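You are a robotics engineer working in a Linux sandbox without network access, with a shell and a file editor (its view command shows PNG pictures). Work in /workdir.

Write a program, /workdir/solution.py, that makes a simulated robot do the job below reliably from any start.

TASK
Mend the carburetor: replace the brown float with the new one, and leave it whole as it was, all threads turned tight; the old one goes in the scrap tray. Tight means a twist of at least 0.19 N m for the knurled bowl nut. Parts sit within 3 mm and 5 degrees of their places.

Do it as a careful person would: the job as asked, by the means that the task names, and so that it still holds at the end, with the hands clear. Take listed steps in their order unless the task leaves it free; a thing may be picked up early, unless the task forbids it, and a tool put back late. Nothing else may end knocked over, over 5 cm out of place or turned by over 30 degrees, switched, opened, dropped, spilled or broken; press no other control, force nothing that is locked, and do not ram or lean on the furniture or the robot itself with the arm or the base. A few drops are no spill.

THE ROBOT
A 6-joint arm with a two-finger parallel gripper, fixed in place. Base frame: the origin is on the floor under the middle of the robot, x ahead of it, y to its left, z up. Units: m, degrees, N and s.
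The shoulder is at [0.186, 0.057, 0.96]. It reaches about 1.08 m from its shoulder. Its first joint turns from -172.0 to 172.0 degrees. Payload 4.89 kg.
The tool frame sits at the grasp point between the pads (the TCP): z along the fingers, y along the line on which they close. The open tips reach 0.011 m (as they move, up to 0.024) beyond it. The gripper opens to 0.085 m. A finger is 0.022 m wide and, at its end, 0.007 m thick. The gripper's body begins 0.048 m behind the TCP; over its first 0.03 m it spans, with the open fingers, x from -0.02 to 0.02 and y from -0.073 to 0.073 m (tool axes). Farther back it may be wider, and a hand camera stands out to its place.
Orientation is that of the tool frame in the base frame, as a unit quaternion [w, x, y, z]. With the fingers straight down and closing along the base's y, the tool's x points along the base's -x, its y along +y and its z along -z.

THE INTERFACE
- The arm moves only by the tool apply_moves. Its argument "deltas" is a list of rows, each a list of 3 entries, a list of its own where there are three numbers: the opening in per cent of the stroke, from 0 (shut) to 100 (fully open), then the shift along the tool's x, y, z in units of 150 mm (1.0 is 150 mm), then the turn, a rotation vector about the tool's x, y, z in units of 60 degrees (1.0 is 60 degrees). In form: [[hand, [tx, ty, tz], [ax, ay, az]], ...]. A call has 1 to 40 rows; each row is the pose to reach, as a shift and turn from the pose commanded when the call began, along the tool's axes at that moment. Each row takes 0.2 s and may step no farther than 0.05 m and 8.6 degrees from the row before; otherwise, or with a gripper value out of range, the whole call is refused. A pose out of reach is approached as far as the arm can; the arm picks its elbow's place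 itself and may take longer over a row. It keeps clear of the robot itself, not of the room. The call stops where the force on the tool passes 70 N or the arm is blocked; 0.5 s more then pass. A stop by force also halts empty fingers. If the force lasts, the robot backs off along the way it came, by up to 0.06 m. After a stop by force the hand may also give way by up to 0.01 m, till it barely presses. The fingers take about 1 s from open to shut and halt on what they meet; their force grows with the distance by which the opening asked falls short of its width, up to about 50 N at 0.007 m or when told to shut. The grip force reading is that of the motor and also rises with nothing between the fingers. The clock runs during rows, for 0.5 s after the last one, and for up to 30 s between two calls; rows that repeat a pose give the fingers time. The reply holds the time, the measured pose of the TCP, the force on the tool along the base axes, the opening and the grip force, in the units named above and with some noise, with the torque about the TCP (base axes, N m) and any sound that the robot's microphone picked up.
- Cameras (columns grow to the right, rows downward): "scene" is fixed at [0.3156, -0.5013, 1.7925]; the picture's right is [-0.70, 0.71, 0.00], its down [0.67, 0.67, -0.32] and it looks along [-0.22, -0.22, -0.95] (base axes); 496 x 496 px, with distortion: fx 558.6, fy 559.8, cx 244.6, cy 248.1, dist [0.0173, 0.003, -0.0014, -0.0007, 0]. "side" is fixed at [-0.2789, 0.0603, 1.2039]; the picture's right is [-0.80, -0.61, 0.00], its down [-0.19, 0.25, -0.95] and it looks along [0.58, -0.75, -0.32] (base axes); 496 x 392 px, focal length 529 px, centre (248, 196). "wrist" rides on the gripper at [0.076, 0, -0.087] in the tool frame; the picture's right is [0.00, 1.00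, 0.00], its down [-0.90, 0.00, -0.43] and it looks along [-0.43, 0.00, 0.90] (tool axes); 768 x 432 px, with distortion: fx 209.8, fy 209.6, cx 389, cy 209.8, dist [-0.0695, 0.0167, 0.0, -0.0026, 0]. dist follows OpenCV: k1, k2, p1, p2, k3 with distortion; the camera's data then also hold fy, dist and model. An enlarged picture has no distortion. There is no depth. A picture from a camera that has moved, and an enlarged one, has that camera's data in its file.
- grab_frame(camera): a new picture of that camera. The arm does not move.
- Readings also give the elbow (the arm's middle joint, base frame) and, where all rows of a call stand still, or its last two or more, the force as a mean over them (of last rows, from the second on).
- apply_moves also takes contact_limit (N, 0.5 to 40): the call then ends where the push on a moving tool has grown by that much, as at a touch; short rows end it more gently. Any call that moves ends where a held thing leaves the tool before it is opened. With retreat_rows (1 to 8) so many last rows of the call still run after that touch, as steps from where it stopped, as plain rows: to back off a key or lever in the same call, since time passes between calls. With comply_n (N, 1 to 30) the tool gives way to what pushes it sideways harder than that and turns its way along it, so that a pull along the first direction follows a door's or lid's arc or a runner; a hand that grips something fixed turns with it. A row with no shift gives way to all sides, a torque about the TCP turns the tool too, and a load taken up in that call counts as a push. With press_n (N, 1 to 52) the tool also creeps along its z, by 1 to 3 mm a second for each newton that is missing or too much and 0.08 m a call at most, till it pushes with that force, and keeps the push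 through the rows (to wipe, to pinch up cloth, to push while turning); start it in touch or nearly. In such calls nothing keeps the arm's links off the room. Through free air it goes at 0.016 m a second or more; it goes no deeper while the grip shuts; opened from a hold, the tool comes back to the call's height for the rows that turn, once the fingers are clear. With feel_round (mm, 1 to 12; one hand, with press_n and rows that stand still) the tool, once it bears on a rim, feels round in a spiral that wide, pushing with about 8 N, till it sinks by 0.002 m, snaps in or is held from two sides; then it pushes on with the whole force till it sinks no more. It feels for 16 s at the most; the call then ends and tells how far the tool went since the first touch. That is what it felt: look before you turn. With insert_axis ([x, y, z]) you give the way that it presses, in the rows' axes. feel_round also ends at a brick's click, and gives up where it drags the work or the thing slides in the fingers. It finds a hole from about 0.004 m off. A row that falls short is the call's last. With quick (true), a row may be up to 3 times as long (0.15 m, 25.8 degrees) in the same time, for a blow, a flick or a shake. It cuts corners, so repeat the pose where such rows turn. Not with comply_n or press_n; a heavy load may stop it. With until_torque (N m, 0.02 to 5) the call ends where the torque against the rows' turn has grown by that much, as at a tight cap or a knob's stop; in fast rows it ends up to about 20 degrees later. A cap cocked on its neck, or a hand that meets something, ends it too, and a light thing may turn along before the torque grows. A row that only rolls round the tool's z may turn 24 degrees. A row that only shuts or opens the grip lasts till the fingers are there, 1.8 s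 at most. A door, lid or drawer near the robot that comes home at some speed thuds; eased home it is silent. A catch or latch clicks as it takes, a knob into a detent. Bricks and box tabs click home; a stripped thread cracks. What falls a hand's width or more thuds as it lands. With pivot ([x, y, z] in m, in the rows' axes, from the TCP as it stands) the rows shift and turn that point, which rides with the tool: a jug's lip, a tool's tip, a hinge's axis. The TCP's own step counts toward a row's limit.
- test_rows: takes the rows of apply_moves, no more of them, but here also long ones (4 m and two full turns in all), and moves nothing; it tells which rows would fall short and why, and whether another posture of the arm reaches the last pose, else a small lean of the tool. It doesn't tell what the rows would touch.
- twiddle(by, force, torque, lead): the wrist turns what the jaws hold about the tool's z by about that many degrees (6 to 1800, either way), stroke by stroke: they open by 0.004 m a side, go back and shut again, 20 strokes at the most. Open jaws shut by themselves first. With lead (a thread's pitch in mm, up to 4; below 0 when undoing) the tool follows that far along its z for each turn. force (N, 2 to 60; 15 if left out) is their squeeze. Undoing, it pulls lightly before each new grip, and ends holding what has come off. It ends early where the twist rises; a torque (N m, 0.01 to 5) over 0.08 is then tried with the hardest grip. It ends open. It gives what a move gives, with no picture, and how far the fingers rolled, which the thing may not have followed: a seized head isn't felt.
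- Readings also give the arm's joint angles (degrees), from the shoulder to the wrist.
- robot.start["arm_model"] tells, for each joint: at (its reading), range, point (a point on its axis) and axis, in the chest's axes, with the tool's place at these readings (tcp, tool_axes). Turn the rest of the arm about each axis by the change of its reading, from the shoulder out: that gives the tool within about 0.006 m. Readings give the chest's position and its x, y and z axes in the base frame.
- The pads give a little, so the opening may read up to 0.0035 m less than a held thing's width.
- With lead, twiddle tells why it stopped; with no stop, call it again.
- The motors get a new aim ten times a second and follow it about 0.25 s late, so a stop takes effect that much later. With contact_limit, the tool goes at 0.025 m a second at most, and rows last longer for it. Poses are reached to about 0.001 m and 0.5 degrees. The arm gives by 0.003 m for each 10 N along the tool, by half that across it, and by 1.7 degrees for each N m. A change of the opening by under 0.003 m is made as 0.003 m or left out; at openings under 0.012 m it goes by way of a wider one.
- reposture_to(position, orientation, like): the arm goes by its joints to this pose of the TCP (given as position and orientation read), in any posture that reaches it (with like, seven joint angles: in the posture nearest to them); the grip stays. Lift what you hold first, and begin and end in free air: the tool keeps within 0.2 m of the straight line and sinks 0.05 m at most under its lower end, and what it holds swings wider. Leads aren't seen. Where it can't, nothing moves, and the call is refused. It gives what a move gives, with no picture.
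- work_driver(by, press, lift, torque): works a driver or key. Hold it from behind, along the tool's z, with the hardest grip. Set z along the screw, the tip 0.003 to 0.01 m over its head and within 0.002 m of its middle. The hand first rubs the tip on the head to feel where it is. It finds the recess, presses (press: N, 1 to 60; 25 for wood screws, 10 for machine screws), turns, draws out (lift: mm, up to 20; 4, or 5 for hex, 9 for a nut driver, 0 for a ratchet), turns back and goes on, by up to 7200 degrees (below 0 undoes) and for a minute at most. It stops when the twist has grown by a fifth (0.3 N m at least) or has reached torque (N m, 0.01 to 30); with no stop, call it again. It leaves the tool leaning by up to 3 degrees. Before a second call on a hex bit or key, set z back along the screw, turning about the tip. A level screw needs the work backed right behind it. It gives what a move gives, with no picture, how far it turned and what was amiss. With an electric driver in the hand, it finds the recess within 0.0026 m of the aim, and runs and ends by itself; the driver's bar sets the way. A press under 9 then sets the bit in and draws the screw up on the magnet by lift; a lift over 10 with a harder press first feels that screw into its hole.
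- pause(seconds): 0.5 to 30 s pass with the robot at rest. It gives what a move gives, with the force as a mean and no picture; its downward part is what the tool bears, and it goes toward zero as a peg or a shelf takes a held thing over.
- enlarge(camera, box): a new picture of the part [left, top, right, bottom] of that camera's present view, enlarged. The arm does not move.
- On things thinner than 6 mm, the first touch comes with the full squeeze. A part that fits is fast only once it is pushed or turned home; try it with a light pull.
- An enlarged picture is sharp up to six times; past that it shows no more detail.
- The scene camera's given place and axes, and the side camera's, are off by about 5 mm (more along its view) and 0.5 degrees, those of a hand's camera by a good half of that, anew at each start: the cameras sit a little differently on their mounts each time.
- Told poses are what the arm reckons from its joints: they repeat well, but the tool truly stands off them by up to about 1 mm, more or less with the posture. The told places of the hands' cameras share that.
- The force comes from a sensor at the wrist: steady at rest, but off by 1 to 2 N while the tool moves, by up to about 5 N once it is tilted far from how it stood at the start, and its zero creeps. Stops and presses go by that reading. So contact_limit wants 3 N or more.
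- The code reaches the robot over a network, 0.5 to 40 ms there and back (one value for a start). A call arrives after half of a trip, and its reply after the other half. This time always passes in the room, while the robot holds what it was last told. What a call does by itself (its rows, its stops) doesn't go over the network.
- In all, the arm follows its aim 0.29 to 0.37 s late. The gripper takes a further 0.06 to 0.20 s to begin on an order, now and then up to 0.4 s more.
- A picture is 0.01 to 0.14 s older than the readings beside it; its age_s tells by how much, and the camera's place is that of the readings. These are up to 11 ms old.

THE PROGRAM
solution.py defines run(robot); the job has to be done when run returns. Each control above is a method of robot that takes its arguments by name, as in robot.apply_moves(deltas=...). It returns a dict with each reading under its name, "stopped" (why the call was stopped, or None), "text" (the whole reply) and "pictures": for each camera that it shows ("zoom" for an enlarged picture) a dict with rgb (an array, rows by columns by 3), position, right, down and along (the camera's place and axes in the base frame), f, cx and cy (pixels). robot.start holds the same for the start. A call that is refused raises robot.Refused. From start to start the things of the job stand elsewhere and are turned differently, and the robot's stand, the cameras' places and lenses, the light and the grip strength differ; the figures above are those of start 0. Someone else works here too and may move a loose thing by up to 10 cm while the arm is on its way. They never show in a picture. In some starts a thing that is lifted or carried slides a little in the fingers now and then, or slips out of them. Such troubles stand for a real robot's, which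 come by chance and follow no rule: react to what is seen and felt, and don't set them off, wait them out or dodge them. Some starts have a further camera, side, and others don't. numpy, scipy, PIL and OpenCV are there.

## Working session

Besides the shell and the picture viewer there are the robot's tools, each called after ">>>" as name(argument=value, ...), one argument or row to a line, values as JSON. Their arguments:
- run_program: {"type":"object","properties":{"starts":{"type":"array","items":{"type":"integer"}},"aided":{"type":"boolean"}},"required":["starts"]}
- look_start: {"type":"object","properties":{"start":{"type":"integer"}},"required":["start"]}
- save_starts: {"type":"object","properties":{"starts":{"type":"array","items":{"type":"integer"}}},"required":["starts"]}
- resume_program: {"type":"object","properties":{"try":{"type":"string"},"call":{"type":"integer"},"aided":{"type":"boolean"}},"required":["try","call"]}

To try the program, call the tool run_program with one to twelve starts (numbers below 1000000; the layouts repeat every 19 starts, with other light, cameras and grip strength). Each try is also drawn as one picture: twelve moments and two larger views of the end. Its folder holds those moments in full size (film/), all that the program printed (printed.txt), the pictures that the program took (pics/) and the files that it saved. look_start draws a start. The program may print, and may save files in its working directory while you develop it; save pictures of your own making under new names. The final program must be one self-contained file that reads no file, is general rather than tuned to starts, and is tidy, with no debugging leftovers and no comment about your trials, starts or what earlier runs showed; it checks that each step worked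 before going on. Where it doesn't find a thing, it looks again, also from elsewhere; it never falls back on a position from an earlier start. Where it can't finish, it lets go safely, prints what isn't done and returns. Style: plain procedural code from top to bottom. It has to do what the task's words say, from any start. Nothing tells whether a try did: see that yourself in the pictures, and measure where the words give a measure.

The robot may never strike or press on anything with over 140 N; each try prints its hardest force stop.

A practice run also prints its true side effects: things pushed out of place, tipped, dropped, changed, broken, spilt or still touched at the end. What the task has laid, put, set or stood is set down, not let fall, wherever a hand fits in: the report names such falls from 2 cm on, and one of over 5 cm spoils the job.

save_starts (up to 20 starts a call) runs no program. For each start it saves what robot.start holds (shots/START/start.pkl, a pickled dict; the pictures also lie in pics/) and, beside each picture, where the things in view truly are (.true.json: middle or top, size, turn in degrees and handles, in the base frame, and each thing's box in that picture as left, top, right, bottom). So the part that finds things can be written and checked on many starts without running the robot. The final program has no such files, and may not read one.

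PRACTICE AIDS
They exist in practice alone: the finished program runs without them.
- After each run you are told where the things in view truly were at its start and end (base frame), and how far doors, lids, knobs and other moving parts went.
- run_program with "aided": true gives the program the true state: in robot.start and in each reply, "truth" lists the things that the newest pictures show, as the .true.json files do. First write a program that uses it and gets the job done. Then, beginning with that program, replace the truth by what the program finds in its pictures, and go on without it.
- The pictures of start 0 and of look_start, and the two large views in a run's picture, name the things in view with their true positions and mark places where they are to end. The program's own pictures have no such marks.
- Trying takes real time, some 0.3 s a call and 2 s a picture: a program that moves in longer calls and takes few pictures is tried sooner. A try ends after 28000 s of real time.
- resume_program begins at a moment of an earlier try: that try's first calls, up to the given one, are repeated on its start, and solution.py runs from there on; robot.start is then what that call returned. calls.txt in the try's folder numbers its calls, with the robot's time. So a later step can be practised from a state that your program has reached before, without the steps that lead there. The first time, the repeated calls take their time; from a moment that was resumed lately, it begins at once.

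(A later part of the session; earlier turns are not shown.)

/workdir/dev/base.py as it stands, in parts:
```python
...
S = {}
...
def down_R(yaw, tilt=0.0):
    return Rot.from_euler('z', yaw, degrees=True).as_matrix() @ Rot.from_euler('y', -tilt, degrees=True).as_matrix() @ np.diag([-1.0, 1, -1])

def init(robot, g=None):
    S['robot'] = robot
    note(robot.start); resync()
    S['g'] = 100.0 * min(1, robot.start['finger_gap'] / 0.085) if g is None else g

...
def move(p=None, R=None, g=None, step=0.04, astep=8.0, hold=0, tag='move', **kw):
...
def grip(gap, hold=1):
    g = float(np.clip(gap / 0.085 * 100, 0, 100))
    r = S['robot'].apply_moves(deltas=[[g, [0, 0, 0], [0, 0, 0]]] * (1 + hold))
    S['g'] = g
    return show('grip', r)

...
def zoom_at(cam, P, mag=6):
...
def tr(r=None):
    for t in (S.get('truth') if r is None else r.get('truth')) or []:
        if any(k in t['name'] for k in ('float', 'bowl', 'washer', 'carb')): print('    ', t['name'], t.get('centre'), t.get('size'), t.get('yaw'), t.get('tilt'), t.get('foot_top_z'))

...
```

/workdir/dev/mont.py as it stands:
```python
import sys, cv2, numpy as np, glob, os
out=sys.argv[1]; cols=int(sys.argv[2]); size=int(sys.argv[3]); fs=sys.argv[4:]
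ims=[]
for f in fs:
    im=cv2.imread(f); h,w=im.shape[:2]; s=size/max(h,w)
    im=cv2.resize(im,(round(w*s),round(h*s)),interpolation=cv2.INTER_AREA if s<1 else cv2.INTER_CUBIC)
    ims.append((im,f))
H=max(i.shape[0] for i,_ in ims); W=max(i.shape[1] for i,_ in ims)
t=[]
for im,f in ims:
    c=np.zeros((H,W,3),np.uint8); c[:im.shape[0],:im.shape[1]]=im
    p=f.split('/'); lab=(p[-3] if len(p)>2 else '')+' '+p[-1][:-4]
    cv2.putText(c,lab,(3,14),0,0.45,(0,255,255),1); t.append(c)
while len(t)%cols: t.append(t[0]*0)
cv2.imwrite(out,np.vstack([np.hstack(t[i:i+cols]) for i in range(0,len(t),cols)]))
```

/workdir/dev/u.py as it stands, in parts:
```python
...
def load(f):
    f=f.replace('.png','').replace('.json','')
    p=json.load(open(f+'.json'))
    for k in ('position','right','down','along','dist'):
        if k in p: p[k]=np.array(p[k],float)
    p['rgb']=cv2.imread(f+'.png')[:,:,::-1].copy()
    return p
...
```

View /tmp/m1.png

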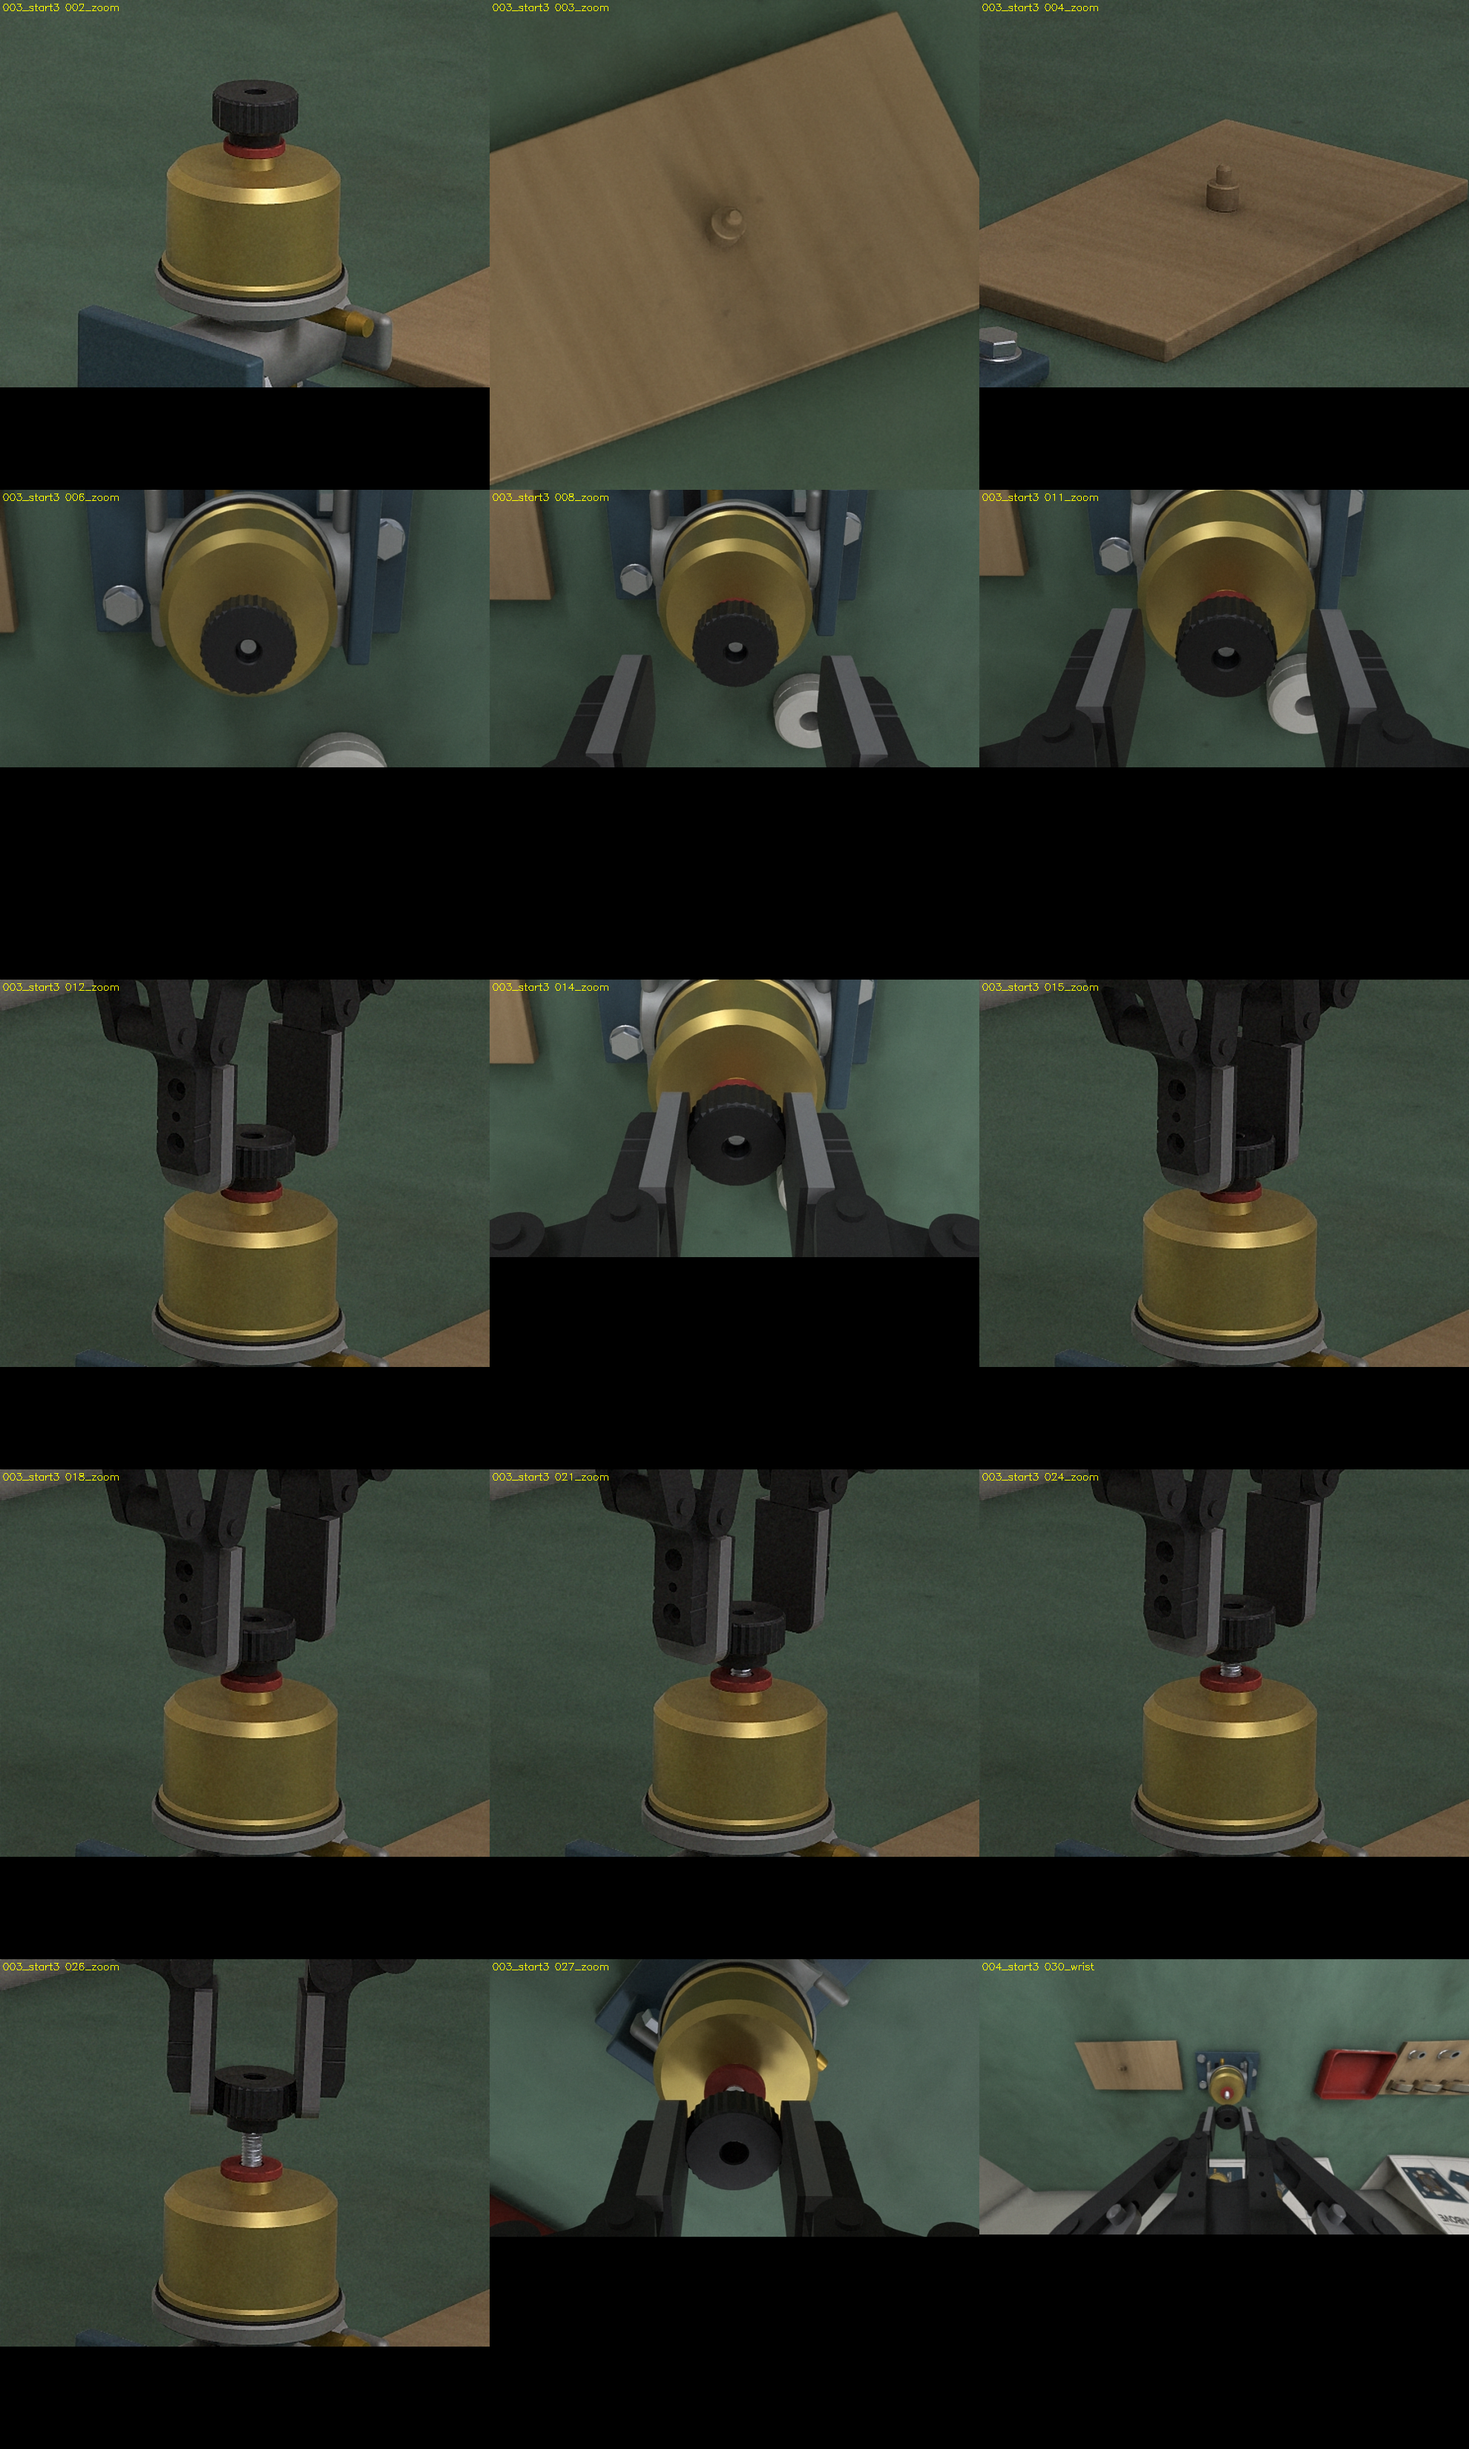

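View /tmp/m2.png

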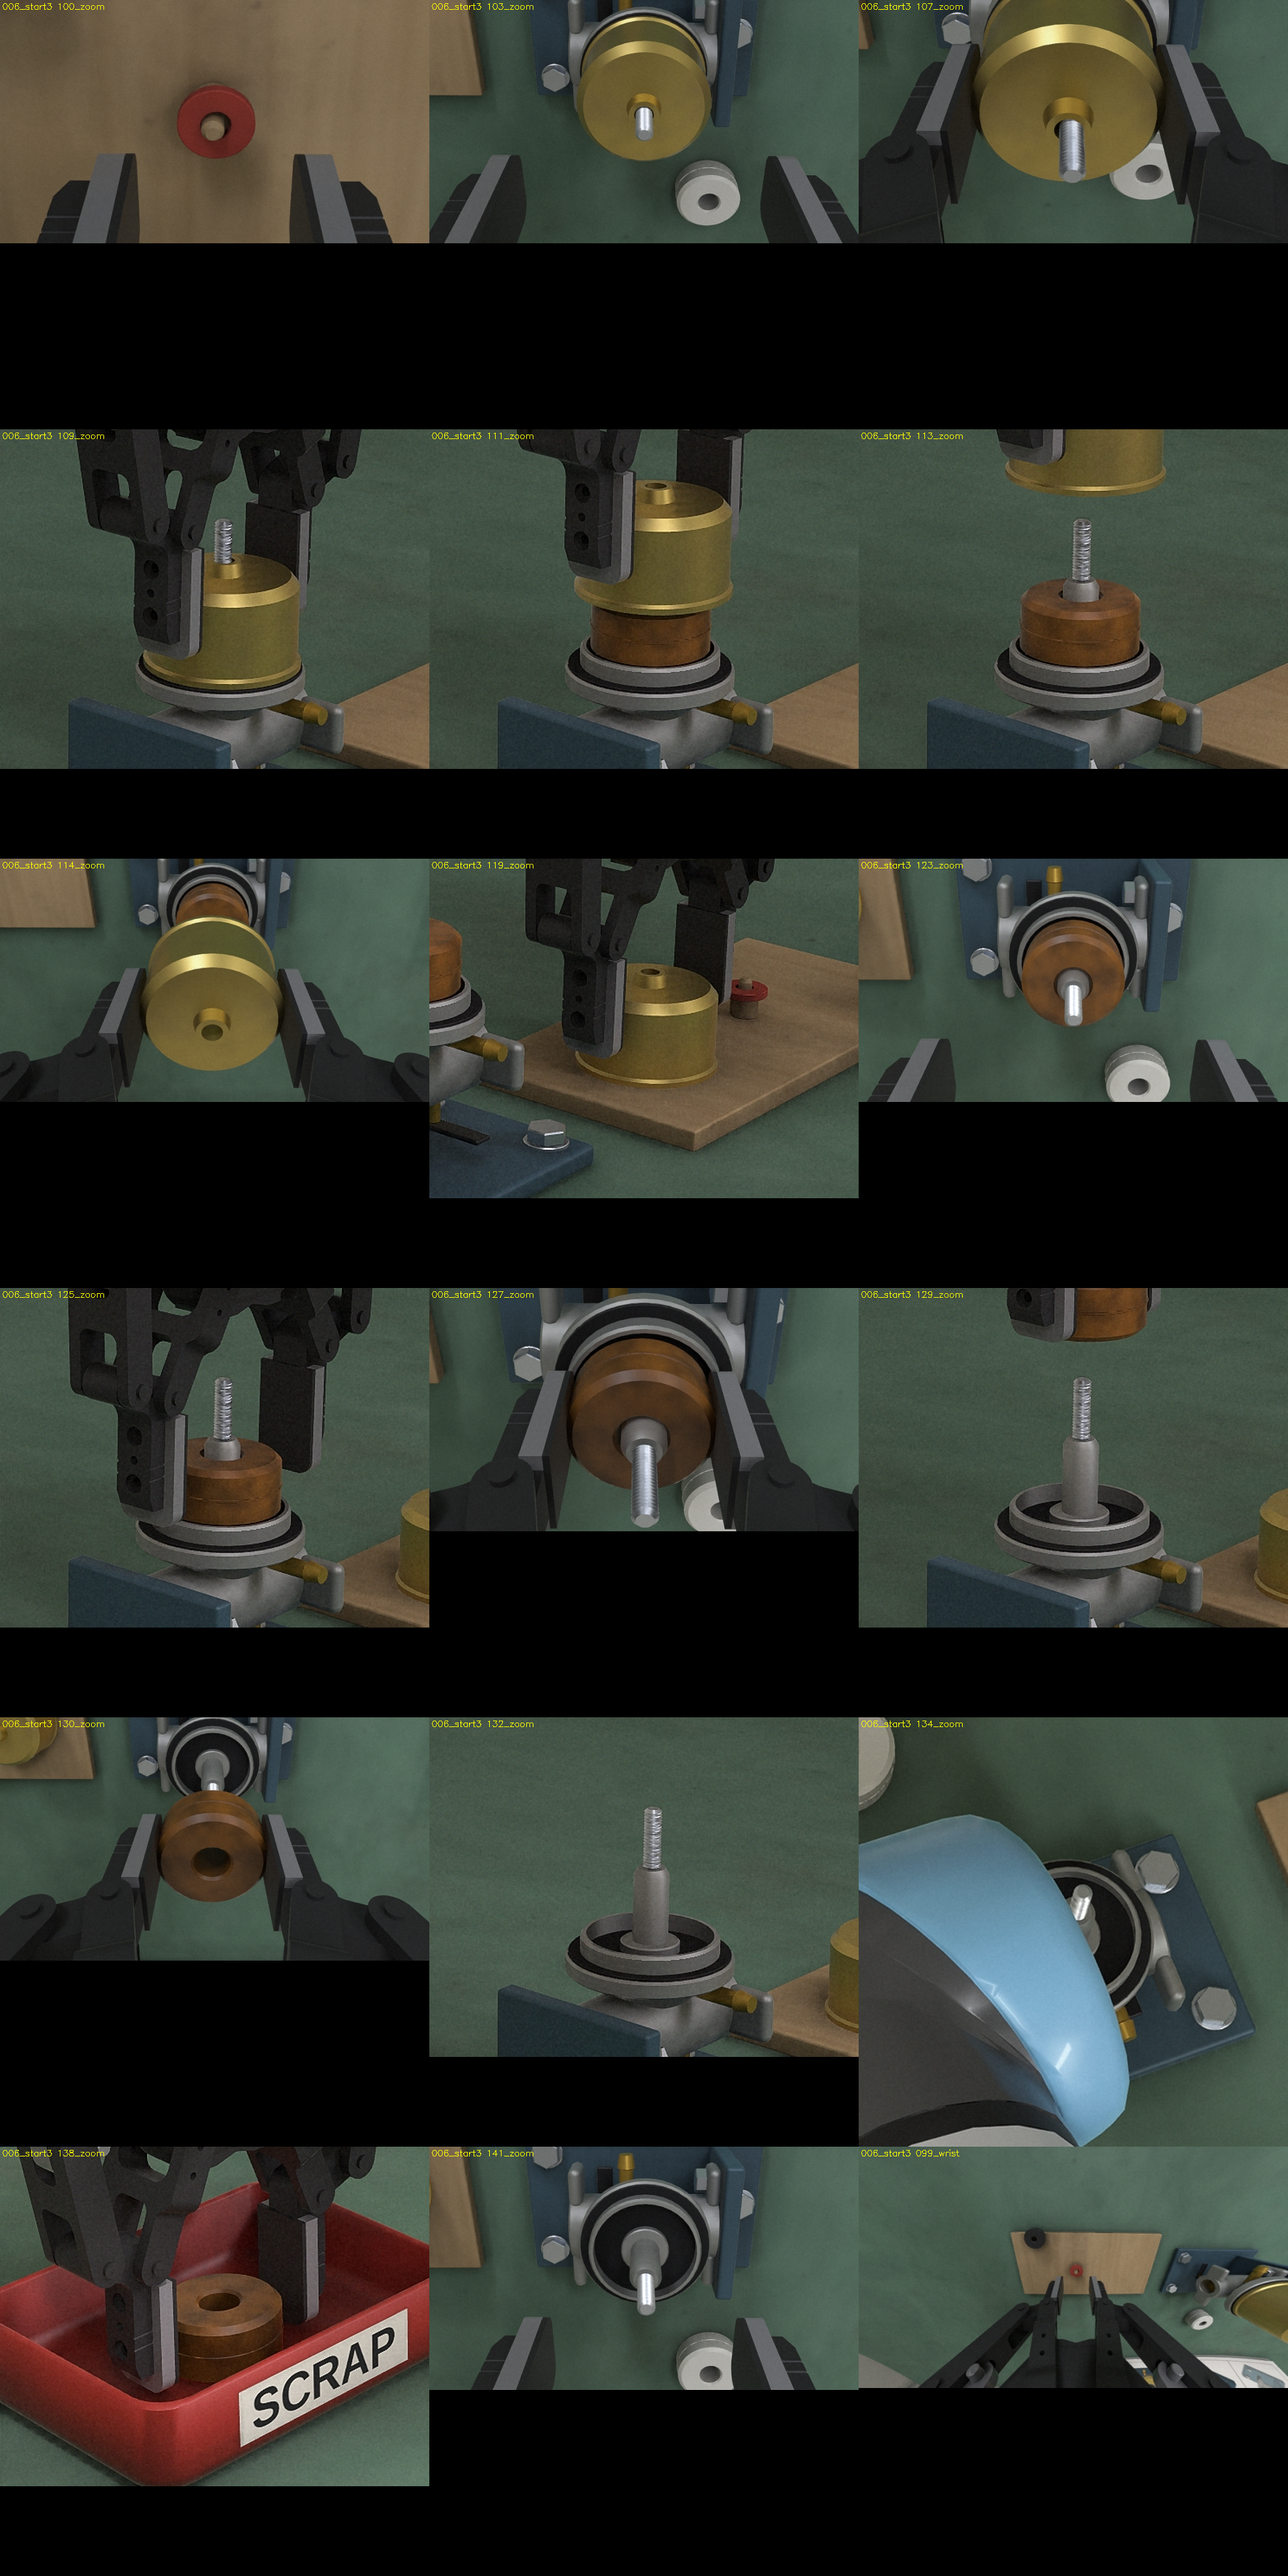

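```bash
cd /workdir; tail -30 runs/004_start3/calls.txt | cut -c1-150; sed -n 1,200p dev/e4.py
```

```text
18 140.2 s enlarge
19 207.5 s twiddle
20 207.6 s enlarge
21 216.3 s twiddle
22 217.7 s apply_moves
23 221.7 s apply_moves
24 221.7 s grab_frame
25 221.8 s enlarge
26 223.9 s apply_moves
27 225.4 s apply_moves
28 226.9 s apply_moves
29 226.9 s grab_frame
30 226.9 s enlarge
31 228.2 s apply_moves
32 228.2 s enlarge
33 229.3 s apply_moves
34 230.3 s apply_moves
35 230.3 s enlarge
36 231.6 s apply_moves
37 233.4 s apply_moves
38 233.4 s enlarge
39 233.5 s enlarge
40 236.3 s apply_moves
41 236.3 s enlarge
42 237.9 s apply_moves
43 238.0 s enlarge
44 238.0 s enlarge
45 240.0 s apply_moves
46 240.1 s enlarge
47 240.1 s enlarge
def run(robot):
    init(robot, 0.016/0.085*100)
    C = np.array([0.775,-0.07,0.0])
    Z = np.array([0,0,1.0])
    R0 = down_R(0)
    N = np.array([0.72,-0.33,0]); P = np.array([0.765,-0.279,0]); B = np.array([0.765,-0.21,0])
    g = S['g']
    def raw(d, w=(0,0,0), n=1):
        r = robot.apply_moves(deltas=[[g, [x/150 for x in d], [x/60 for x in w]]]*n)
        print(d, w, n, r['position'], r['orientation'], r['joint angles'])
        note(r)
    for d in [(0,0,0),(0,0,0),(0.2,0,0),(0.2,0,0),(0.2,0,0),(0.2,0,0),(-0.2,0,0),(-0.2,0,0),(-0.2,0,0),(-0.2,0,0),(0,0.3,0),(0,0.3,0),(0,0.3,0),(0,-0.9,0),(0,0,-2),(0,0,-2),(0,0,-2),(0,0,-5),(0,0,-5),(0,0,16),(0,0,-16),(0,0,16),(0,0,-16),(0,0,16),(0,0,0)]:
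        raw(d)
    for w in [(0.2,0,0),(0.2,0,0),(-0.4,0,0),(0,0.2,0),(0,0.2,0),(0,-0.4,0)]:
        raw((0,0,0), w)
    move(P+Z*0.90, R0)
    move(P+Z*0.80, R0)
    zoom_at('wrist', P+Z*0.77, 6); tr()
    zoom_at('side', P+Z*0.76, 6)
    move(P+Z*0.77, R0, step=0.002, contact_limit=3)
    zoom_at('wrist', P+Z*0.76, 6); tr()
    zoom_at('side', P+Z*0.76, 6)
```

```bash
cd /workdir; cat > dev/e11.py <<'EOF'
def run(robot):
    init(robot, 0.016/0.085*100)
    Z = np.array([0,0,1.0])
    R0 = down_R(0)
    P = np.array([0.66,-0.13,0])
    move(S['cp']+Z*0.01, R0)
    move(P+Z*S['cp'][2], R0)
    move(P+Z*0.775, R0)
    zoom_at('wrist', P+Z*0.752, 6); tr()
    move(P+Z*0.758, R0, step=0.002, contact_limit=3)
    zoom_at('wrist', P+Z*0.742, 6); tr()
    zoom_at('side', P+Z*0.75, 6)
    zc = S['p'][2]
    grip(0.026)
    zoom_at('wrist', P+Z*0.742, 6); tr()
    move(P+Z*0.80, R0)
    zoom_at('wrist', P+Z*0.742, 6); tr()
    for lift in (0.0, 0.001, 0.002):
        move(P+Z*0.770, R0)
        move(P+Z*0.758, R0, step=0.002, contact_limit=3)
        move(S['cp']+Z*lift, R0)
        zoom_at('side', P+Z*0.75, 6)
        grip(0.016)
        zoom_at('side', P+Z*0.75, 6)
        move(P+Z*0.79, R0)
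        zoom_at('wrist', P+Z*0.767, 6); tr()
        move(P+Z*0.770, R0)
        move(P+Z*0.758, R0, step=0.002, contact_limit=3)
        grip(0.026)
        move(P+Z*0.79, R0)
        zoom_at('wrist', P+Z*0.742, 6); tr()
EOF
cat dev/base.py dev/e11.py > solution.py
```

```text
(no output)
```

>>> resume_program(
  try="004_start3",
  call=45,
  aided=true,
)

```text
start 3: the program ran to its end; ended at 279 s after 52 calls; force stops 0; side effects: none; picture: runs/012_start3/film.png
truly, at the start (base frame, m): new float middle [0.883, -0.028, 0.75], turned -57.0 degrees; float bowl middle [0.775, -0.07, 0.826], turned -90.0 degrees; knurled bowl nut middle [0.775, -0.07, 0.854], turned -90.0 degrees; scrap tray top [0.775, 0.19, 0.744], turned -90.0 degrees; carburetor parts board middle [0.765, -0.265, 0.752], turned -90.0 degrees
truly, at the end (base frame, m): new float middle [0.883, -0.028, 0.75], turned -57.0 degrees; float bowl middle [0.775, -0.07, 0.826], turned -90.0 degrees; red sealing washer middle [0.661, -0.123, 0.741], turned -88.0 degrees; knurled bowl nut middle [0.72, -0.33, 0.755], turned -92.0 degrees; scrap tray top [0.775, 0.19, 0.744], turned -90.0 degrees; carburetor parts board middle [0.765, -0.265, 0.752], turned -90.0 degrees; scrap tray middle [0.775, 0.19, 0.755], turned -90.0 degrees; tall flange nut middle [0.731, 0.311, 0.754], turned -90.0 degrees
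an force: [-0.31, -0.13, -0.34]; moment: [0.02, -0.06, 0.01]; finger_gap: 0.016; gripper_force: 0.1; joint angles: [-25.0, 35.0, 0.0, 104.4, 139.7, 89.7, -25.2] 
move | clock: 274.3; position: [0.6604, -0.13, 0.7899]; orientation: [0.004, -0.002, 1.0, 0.002]; wrist_force: [0.2, 0.3, 0.2]; moment: [-0.05, 0.04, 0.0]; finger_gap: 0.016; gripper_force: 0.0; joint angles: [-25.0, 32.8, 0.0, 104.1, 137.1, 89.7, -25.2] 
     new float [0.883, -0.028, 0.75] [0.04, 0.04, 0.02] -57.0 0 [0.74, 0.76]
     float bowl [0.775, -0.07, 0.826] [0.052, 0.052, 0.036] -90.0 0 [0.808, 0.844]
     red sealing washer [0.661, -0.123, 0.741] [0.018, 0.018, 0.003] -89.0 0 [0.74, 0.743]
     knurled bowl nut [0.72, -0.33, 0.755] [0.025, 0.025, 0.015] -92.0 0 [0.748, 0.763]
     carburetor parts board [0.765, -0.265, 0.752] [0.2, 0.1, 0.024] -90.0 0 [0.74, 0.763]
move | clock: 275.2; position: [0.6603, -0.1302, 0.7706]; orientation: [0.004, -0.002, 1.0, 0.002]; wrist_force: [-0.4, 0.5, 0.0]; moment: [-0.08, -0.06, 0.02]; finger_gap: 0.016; gripper_force: 0.1; joint angles: [-25.0, 34.7, 0.0, 104.6, 139.6, 89.7, -25.2] 
move | clock: 276.5; position: [0.6602, -0.13, 0.7674]; orientation: [0.004, -0.002, 1.0, 0.002]; wrist_force: [0.1, 0.2, 1.0]; moment: [-0.03, 0.03, 0.03]; finger_gap: 0.016; gripper_force: 0.0; joint angles: [-25.0, 35.1, 0.0, 104.6, 139.9, 89.7, -25.2]; stopped in row 4: the force on the tool changed by as much as was asked; the commanded pose now lies on the row's line, as far along as the tool got | stopped
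grip | clock: 277.7; position: [0.6603, -0.13, 0.7675]; orientation: [0.004, -0.002, 1.0, 0.002]; wrist_force: [0.1, 0.3, 0.3]; mean force: [0.1, 0.31, 0.46]; moment: [-0.04, 0.03, 0.03]; finger_gap: 0.026; gripper_force: 0.1; joint angles: [-25.0, 35.1, 0.0, 104.6, 139.9, 89.7, -25.2] 
move | clock: 278.6; position: [0.6599, -0.1299, 0.7894]; orientation: [0.004, -0.002, 1.0, 0.002]; wrist_force: [0.0, 0.0, -0.4]; moment: [0.02, 0.0, 0.0]; finger_gap: 0.026; gripper_force: 0.1; joint angles: [-25.0, 32.8, 0.0, 104.2, 137.2, 89.7, -25.2] 
     new float [0.883, -0.028, 0.75] [0.04, 0.04, 0.02] -57.0 0 [0.74, 0.76]
     float bowl [0.775, -0.07, 0.826] [0.052, 0.052, 0.036] -90.0 0 [0.808, 0.844]
     red sealing washer [0.661, -0.123, 0.741] [0.018, 0.018, 0.003] -88.0 0 [0.74, 0.743]
     knurled bowl nut [0.72, -0.33, 0.755] [0.025, 0.025, 0.015] -92.0 0 [0.748, 0.763]
     carburetor parts board [0.765, -0.265, 0.752] [0.2, 0.1, 0.024] -90.0 0 [0.74, 0.763]
```

```bash
cd /workdir; grep -v -e 'new float' -e 'float bowl' -e 'bowl nut' -e 'parts board' runs/012_start3/printed.txt | sed 's/joint angles.*\]//' | cut -c1-260; python dev/mont.py /tmp/m1.png 4 490 runs/012_start3/pics/*_zoom.png
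```

```text
move | clock: 240.9; position: [0.7746, -0.0695, 0.9101]; orientation: [0.002, -0.003, 1.0, 0.002]; wrist_force: [-0.6, -0.1, 0.3]; moment: [0.02, -0.07, -0.01]; finger_gap: 0.0179; gripper_force: 19.5;  
move | clock: 242.3; position: [0.6599, -0.1301, 0.91]; orientation: [0.003, -0.002, 1.0, 0.002]; wrist_force: [-0.1, -0.2, 0.4]; moment: [0.04, 0.01, 0.0]; finger_gap: 0.0179; gripper_force: 20.0;  
move | clock: 243.7; position: [0.6601, -0.1299, 0.7748]; orientation: [0.003, -0.002, 1.0, 0.002]; wrist_force: [0.0, 0.0, 0.0]; moment: [0.0, 0.02, 0.01]; finger_gap: 0.0179; gripper_force: 20.2;  
     red sealing washer [0.66, -0.13, 0.755] [0.018, 0.018, 0.003] -89.0 1 [0.753, 0.757]
move | clock: 245.9; position: [0.6604, -0.13, 0.7644]; orientation: [0.002, -0.002, 1.0, 0.002]; wrist_force: [-0.2, 0.1, 1.4]; moment: [0.0, -0.01, 0.01]; finger_gap: 0.0179; gripper_force: 20.0; ; stopped in row 8: the force on the tool changed by as much a
     red sealing washer [0.661, -0.13, 0.745] [0.018, 0.018, 0.003] -89.0 0 [0.743, 0.746]
grip | clock: 247.3; position: [0.6604, -0.13, 0.7644]; orientation: [0.002, -0.002, 1.0, 0.002]; wrist_force: [-0.4, 0.0, 0.6]; mean force: [-0.22, 0.05, 0.8]; moment: [0.0, -0.06, 0.01]; finger_gap: 0.026; gripper_force: 0.1;  
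     red sealing washer [0.661, -0.13, 0.741] [0.018, 0.018, 0.003] -89.0 0 [0.74, 0.743]
move | clock: 248.2; position: [0.6602, -0.1299, 0.8002]; orientation: [0.003, -0.002, 1.0, 0.002]; wrist_force: [-0.3, 0.0, -0.2]; moment: [-0.01, -0.03, -0.02]; finger_gap: 0.026; gripper_force: 0.1;  
     red sealing washer [0.661, -0.13, 0.741] [0.018, 0.018, 0.003] -89.0 0 [0.74, 0.743]
move | clock: 249.0; position: [0.6608, -0.1301, 0.77]; orientation: [0.002, -0.002, 1.0, 0.002]; wrist_force: [0.1, 0.3, -0.4]; moment: [-0.04, 0.03, 0.01]; finger_gap: 0.026; gripper_force: 0.0;  
move | clock: 250.7; position: [0.6606, -0.1301, 0.7644]; orientation: [0.002, -0.002, 1.0, 0.002]; wrist_force: [-0.2, 0.1, 0.7]; moment: [-0.01, -0.03, 0.02]; finger_gap: 0.026; gripper_force: 0.0; ; stopped in row 5: the force on the tool changed by as much
move | clock: 251.5; position: [0.6606, -0.1301, 0.7644]; orientation: [0.002, -0.002, 1.0, 0.002]; wrist_force: [-0.3, -0.3, 0.5]; mean force: [-0.33, -0.09, 0.57]; moment: [0.03, -0.03, 0.02]; finger_gap: 0.026; gripper_force: 0.1;  
grip | clock: 252.9; position: [0.6607, -0.1302, 0.7648]; orientation: [0.002, -0.002, 1.0, 0.002]; wrist_force: [-0.8, -0.2, 2.9]; mean force: [-0.7, -0.4, 2.17]; moment: [0.04, -0.03, 0.02]; finger_gap: 0.0179; gripper_force: 20.4;  
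move | clock: 253.8; position: [0.6602, -0.1298, 0.7895]; orientation: [0.002, -0.002, 1.0, 0.002]; wrist_force: [-0.2, 0.3, 0.4]; moment: [-0.05, -0.03, 0.0]; finger_gap: 0.0179; gripper_force: 20.3;  
     red sealing washer [0.66, -0.13, 0.767] [0.018, 0.018, 0.003] -89.0 0 [0.765, 0.768]
move | clock: 254.7; position: [0.6609, -0.13, 0.7699]; orientation: [0.003, -0.002, 1.0, 0.002]; wrist_force: [0.1, 0.2, 0.1]; moment: [-0.03, 0.02, 0.02]; finger_gap: 0.0179; gripper_force: 19.9;  
move | clock: 256.3; position: [0.6607, -0.13, 0.7647]; orientation: [0.002, -0.002, 1.0, 0.002]; wrist_force: [-0.6, 0.0, 0.6]; moment: [0.0, -0.06, 0.02]; finger_gap: 0.0179; gripper_force: 19.8; ; stopped in row 5: the force on the tool changed by as much a
grip | clock: 257.5; position: [0.6607, -0.13, 0.7647]; orientation: [0.002, -0.002, 1.0, 0.002]; wrist_force: [-0.4, 0.1, 0.2]; mean force: [-0.4, 0.01, 0.3]; moment: [-0.02, -0.05, 0.02]; finger_gap: 0.026; gripper_force: 0.0;  
move | clock: 258.3; position: [0.6603, -0.1296, 0.7897]; orientation: [0.002, -0.002, 1.0, 0.002]; wrist_force: [-0.1, 0.1, 0.0]; moment: [-0.01, -0.02, 0.0]; finger_gap: 0.026; gripper_force: 0.1;  
     red sealing washer [0.661, -0.13, 0.741] [0.018, 0.018, 0.003] -89.0 0 [0.74, 0.743]
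move | clock: 259.2; position: [0.6604, -0.1299, 0.7697]; orientation: [0.002, -0.002, 1.0, 0.002]; wrist_force: [-0.1, 0.3, 0.0]; moment: [-0.03, -0.01, 0.02]; finger_gap: 0.026; gripper_force: 0.2;  
move | clock: 260.8; position: [0.6605, -0.1296, 0.7642]; orientation: [0.002, -0.002, 1.0, 0.002]; wrist_force: [-0.3, -0.1, 0.8]; moment: [0.01, -0.04, 0.02]; finger_gap: 0.026; gripper_force: 0.1; ; stopped in row 5: the force on the tool changed by as much
move | clock: 261.7; position: [0.6606, -0.1296, 0.7654]; orientation: [0.002, -0.002, 1.0, 0.002]; wrist_force: [-0.5, -0.1, 0.3]; moment: [0.01, -0.06, 0.01]; finger_gap: 0.026; gripper_force: 0.0;  
grip | clock: 263.4; position: [0.6603, -0.1303, 0.7676]; orientation: [0.004, -0.002, 1.0, 0.002]; wrist_force: [-0.4, -0.1, 0.8]; mean force: [-0.46, -0.44, 3.05]; moment: [0.03, -0.02, 0.01]; finger_gap: 0.016; gripper_force: 0.1; ; stopped in row 2: the he
move | clock: 264.2; position: [0.6599, -0.1303, 0.7916]; orientation: [0.004, -0.002, 1.0, 0.002]; wrist_force: [-0.2, 0.3, -0.2]; moment: [-0.03, -0.02, 0.0]; finger_gap: 0.016; gripper_force: 0.0;  
     red sealing washer [0.661, -0.123, 0.741] [0.018, 0.018, 0.003] -89.0 0 [0.74, 0.743]
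move | clock: 265.1; position: [0.6607, -0.1304, 0.7723]; orientation: [0.004, -0.002, 1.0, 0.001]; wrist_force: [-0.1, -0.4, 0.2]; moment: [0.05, -0.01, 0.01]; finger_gap: 0.016; gripper_force: 0.0;  
move | clock: 266.7; position: [0.6607, -0.1304, 0.7673]; orientation: [0.004, -0.002, 1.0, 0.002]; wrist_force: [-0.2, 0.2, 0.8]; moment: [-0.03, -0.03, 0.01]; finger_gap: 0.016; gripper_force: 0.0; ; stopped in row 5: the force on the tool changed by as much
grip | clock: 268.1; position: [0.6607, -0.1304, 0.7673]; orientation: [0.004, -0.002, 1.0, 0.002]; wrist_force: [-0.3, 0.4, 0.6]; mean force: [-0.22, 0.16, 0.47]; moment: [-0.06, -0.05, 0.02]; finger_gap: 0.026; gripper_force: 0.0;  
move | clock: 268.9; position: [0.6604, -0.1305, 0.7902]; orientation: [0.004, -0.002, 1.0, 0.002]; wrist_force: [-0.1, -0.2, 0.1]; moment: [0.03, -0.01, 0.0]; finger_gap: 0.026; gripper_force: 0.0;  
     red sealing washer [0.661, -0.123, 0.741] [0.018, 0.018, 0.003] -89.0 0 [0.74, 0.743]
move | clock: 269.8; position: [0.6609, -0.1305, 0.7704]; orientation: [0.004, -0.002, 1.0, 0.002]; wrist_force: [-0.3, 0.0, 0.2]; moment: [0.01, -0.04, 0.02]; finger_gap: 0.026; gripper_force: 0.0;  
move | clock: 271.1; position: [0.6608, -0.1306, 0.7668]; orientation: [0.004, -0.002, 1.0, 0.002]; wrist_force: [0.0, -0.1, 0.3]; moment: [0.0, -0.01, 0.02]; finger_gap: 0.026; gripper_force: 0.2; ; stopped in row 4: the force on the tool changed by as much a
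move | clock: 271.9; position: [0.6612, -0.1305, 0.769]; orientation: [0.004, -0.002, 1.0, 0.002]; wrist_force: [-0.2, -0.1, -0.4]; moment: [0.01, -0.03, 0.0]; finger_gap: 0.026; gripper_force: 0.1;  
grip | clock: 273.4; position: [0.6612, -0.1305, 0.769]; orientation: [0.004, -0.002, 1.0, 0.002]; wrist_force: [-0.4, -0.2, -0.4]; mean force: [-0.31, -0.13, -0.34]; moment: [0.02, -0.06, 0.01]; finger_gap: 0.016; gripper_force: 0.1;  
move | clock: 274.3; position: [0.6604, -0.13, 0.7899]; orientation: [0.004, -0.002, 1.0, 0.002]; wrist_force: [0.2, 0.3, 0.2]; moment: [-0.05, 0.04, 0.0]; finger_gap: 0.016; gripper_force: 0.0;  
     red sealing washer [0.661, -0.123, 0.741] [0.018, 0.018, 0.003] -89.0 0 [0.74, 0.743]
move | clock: 275.2; position: [0.6603, -0.1302, 0.7706]; orientation: [0.004, -0.002, 1.0, 0.002]; wrist_force: [-0.4, 0.5, 0.0]; moment: [-0.08, -0.06, 0.02]; finger_gap: 0.016; gripper_force: 0.1;  
move | clock: 276.5; position: [0.6602, -0.13, 0.7674]; orientation: [0.004, -0.002, 1.0, 0.002]; wrist_force: [0.1, 0.2, 1.0]; moment: [-0.03, 0.03, 0.03]; finger_gap: 0.016; gripper_force: 0.0; ; stopped in row 4: the force on the tool changed by as much as 
grip | clock: 277.7; position: [0.6603, -0.13, 0.7675]; orientation: [0.004, -0.002, 1.0, 0.002]; wrist_force: [0.1, 0.3, 0.3]; mean force: [0.1, 0.31, 0.46]; moment: [-0.04, 0.03, 0.03]; finger_gap: 0.026; gripper_force: 0.1;  
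move | clock: 278.6; position: [0.6599, -0.1299, 0.7894]; orientation: [0.004, -0.002, 1.0, 0.002]; wrist_force: [0.0, 0.0, -0.4]; moment: [0.02, 0.0, 0.0]; finger_gap: 0.026; gripper_force: 0.1;  
     red sealing washer [0.661, -0.123, 0.741] [0.018, 0.018, 0.003] -88.0 0 [0.74, 0.743]
```

View /tmp/m1.png

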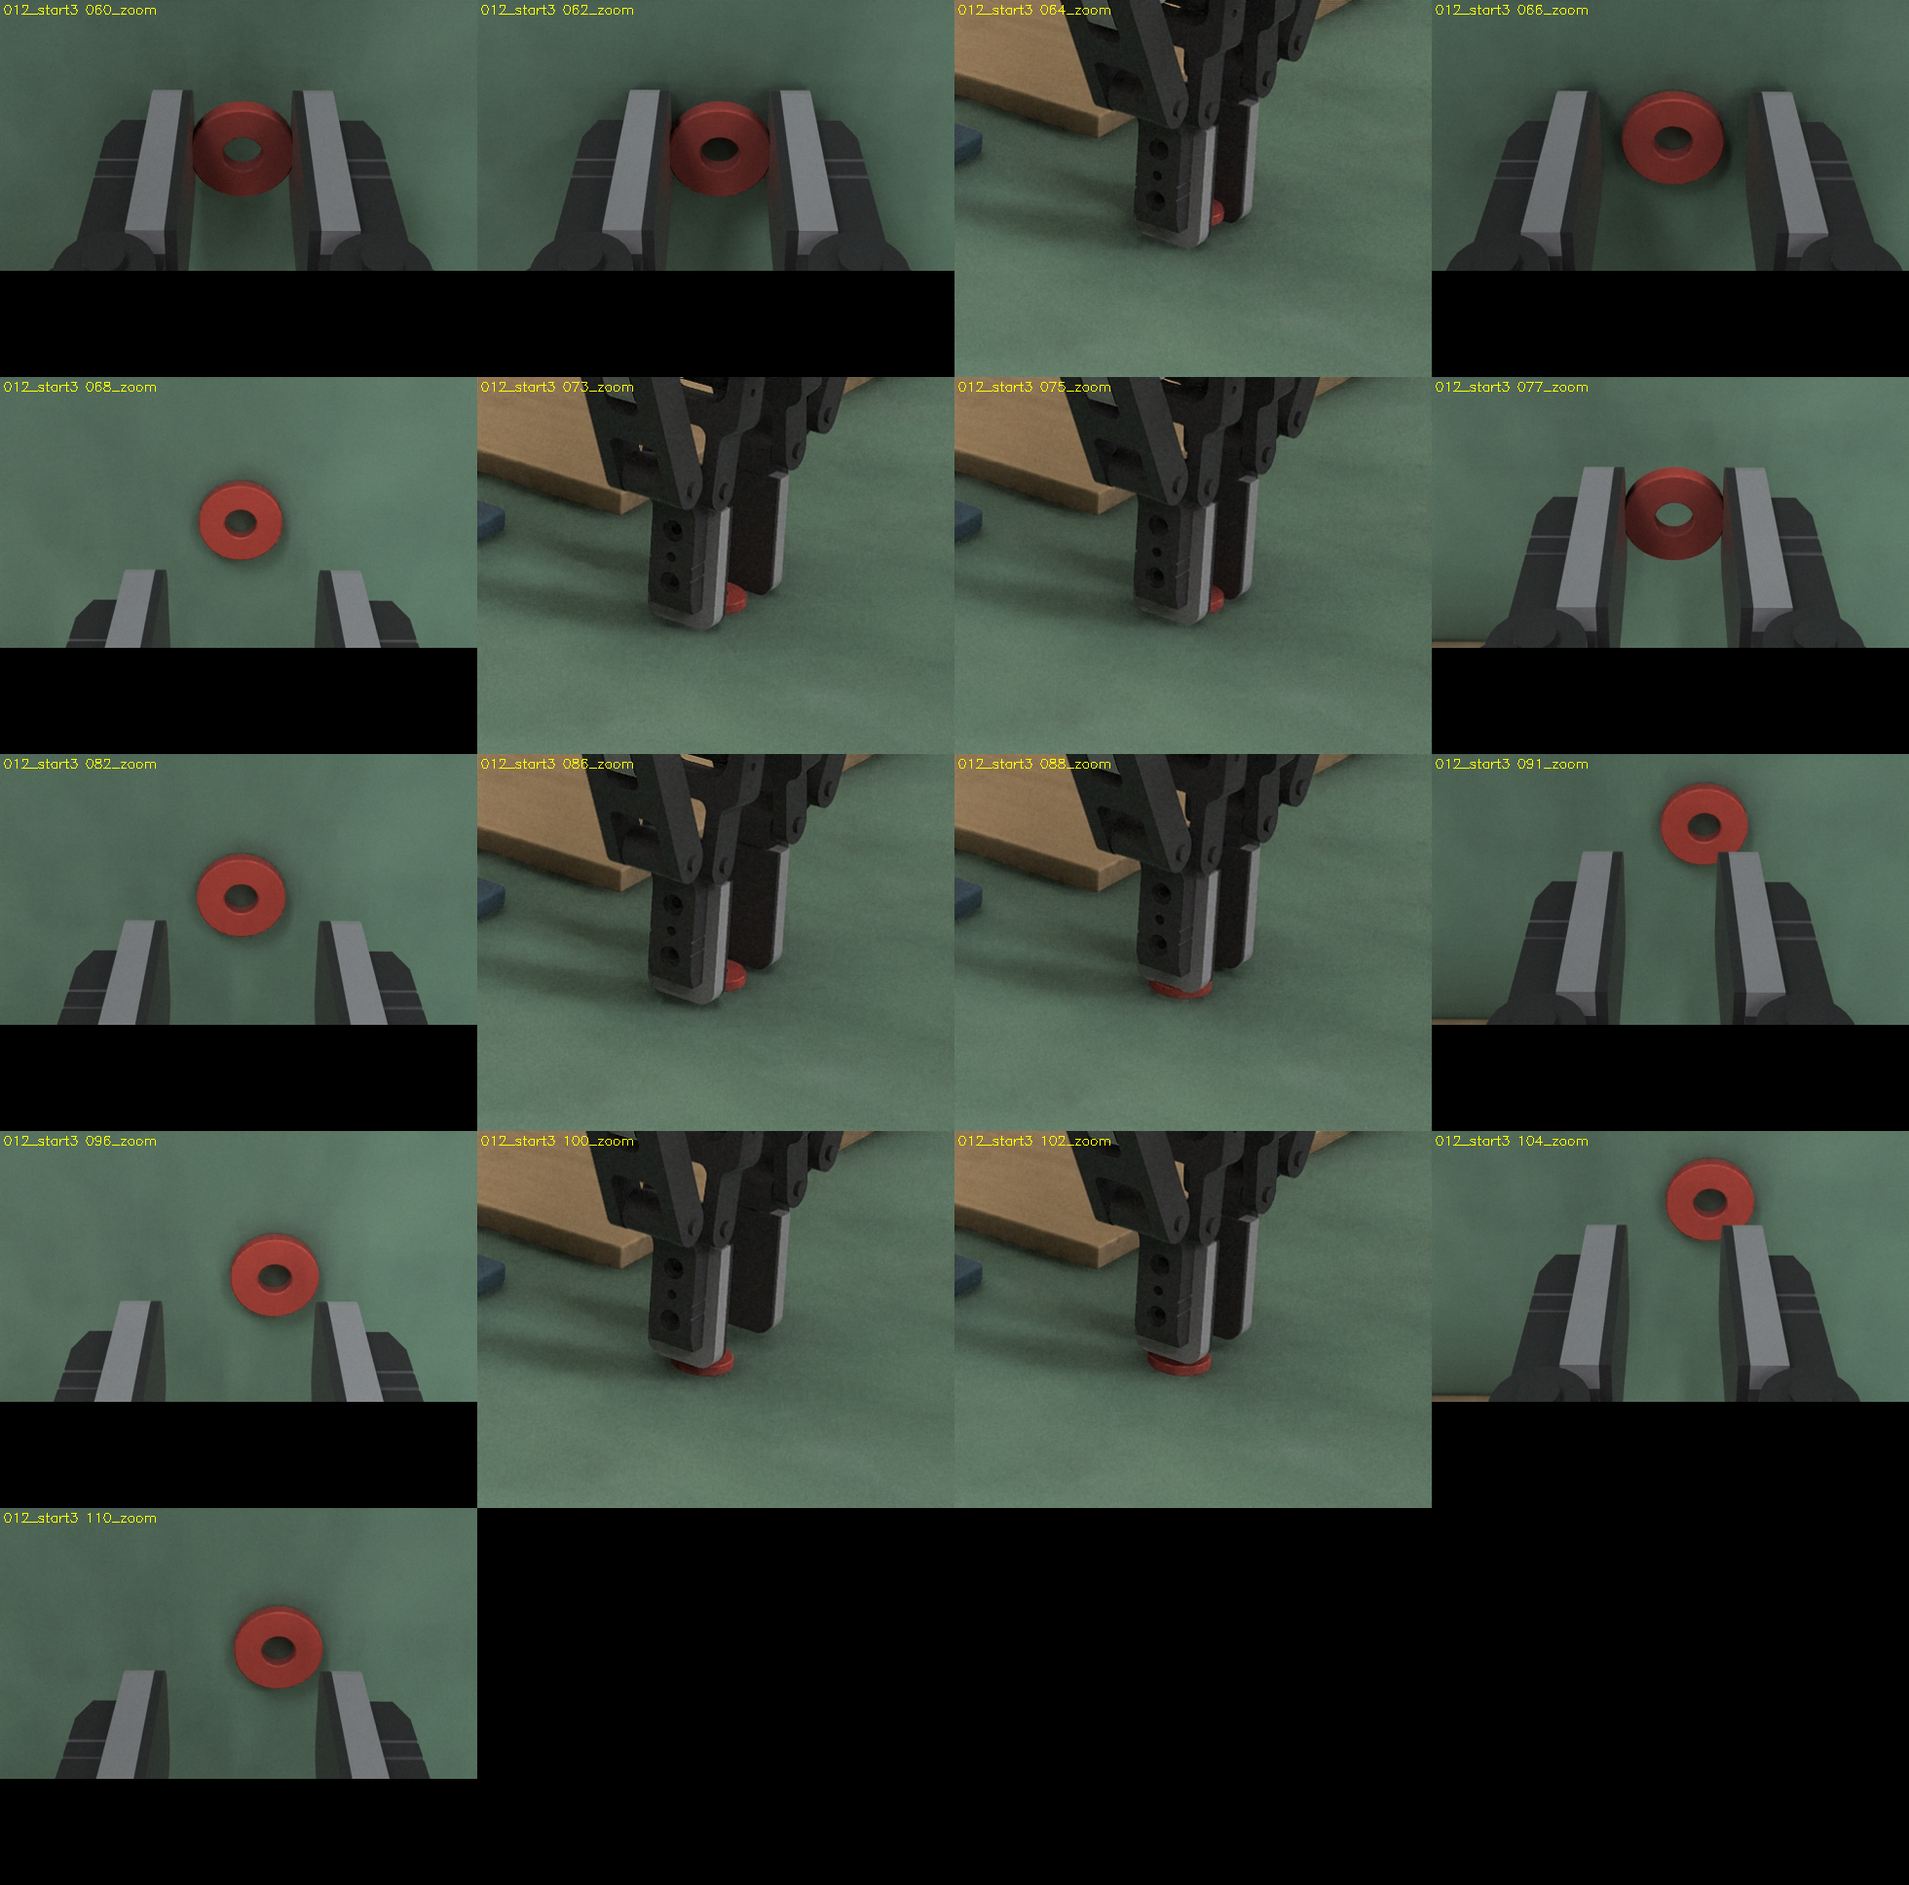

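```bash
cd /workdir; python - <<'EOF'
import pickle, json, numpy as np
for i in range(19):
    d=pickle.load(open(f'shots/{i}/start.pkl','rb'))
    t={}
    for cam in ('scene','wrist','side'):
        try:
            for x in json.load(open(f'shots/{i}/pics/000_{cam}.true.json'))['things']:
                t.setdefault(x['name'],x)
        except FileNotFoundError: pass
    c=np.array(t['knurled bowl nut']['centre'])
    def pol(p): 
        return '(%.3f,%4.0f)'%(np.hypot(p[0]-0.06,p[1]), np.degrees(np.arctan2(p[1],p[0]-0.06)))
    f=t['new float']['centre']; tr=t['scrap tray'].get('top') or t['scrap tray']['centre']; b=t['carburetor parts board']['centre']
    lf=t.get('carburetor leaflet',{})
    print(i,'start',d['position'],pol(d['position']),'q',d['joint angles'][0],d['joint angles'][-1],'carb',c[:2],pol(c),'float',pol(f),'%.3f'%np.hypot(*(np.array(f)-c)[:2]),'tray',pol(tr),'board',pol(b), 'side' in d['pictures'], lf.get('centre'), lf.get('size'))
EOF
```

```text
Traceback (most recent call last):
  File "<stdin>", line 13, in <module>
KeyError: 'carburetor parts board'
```

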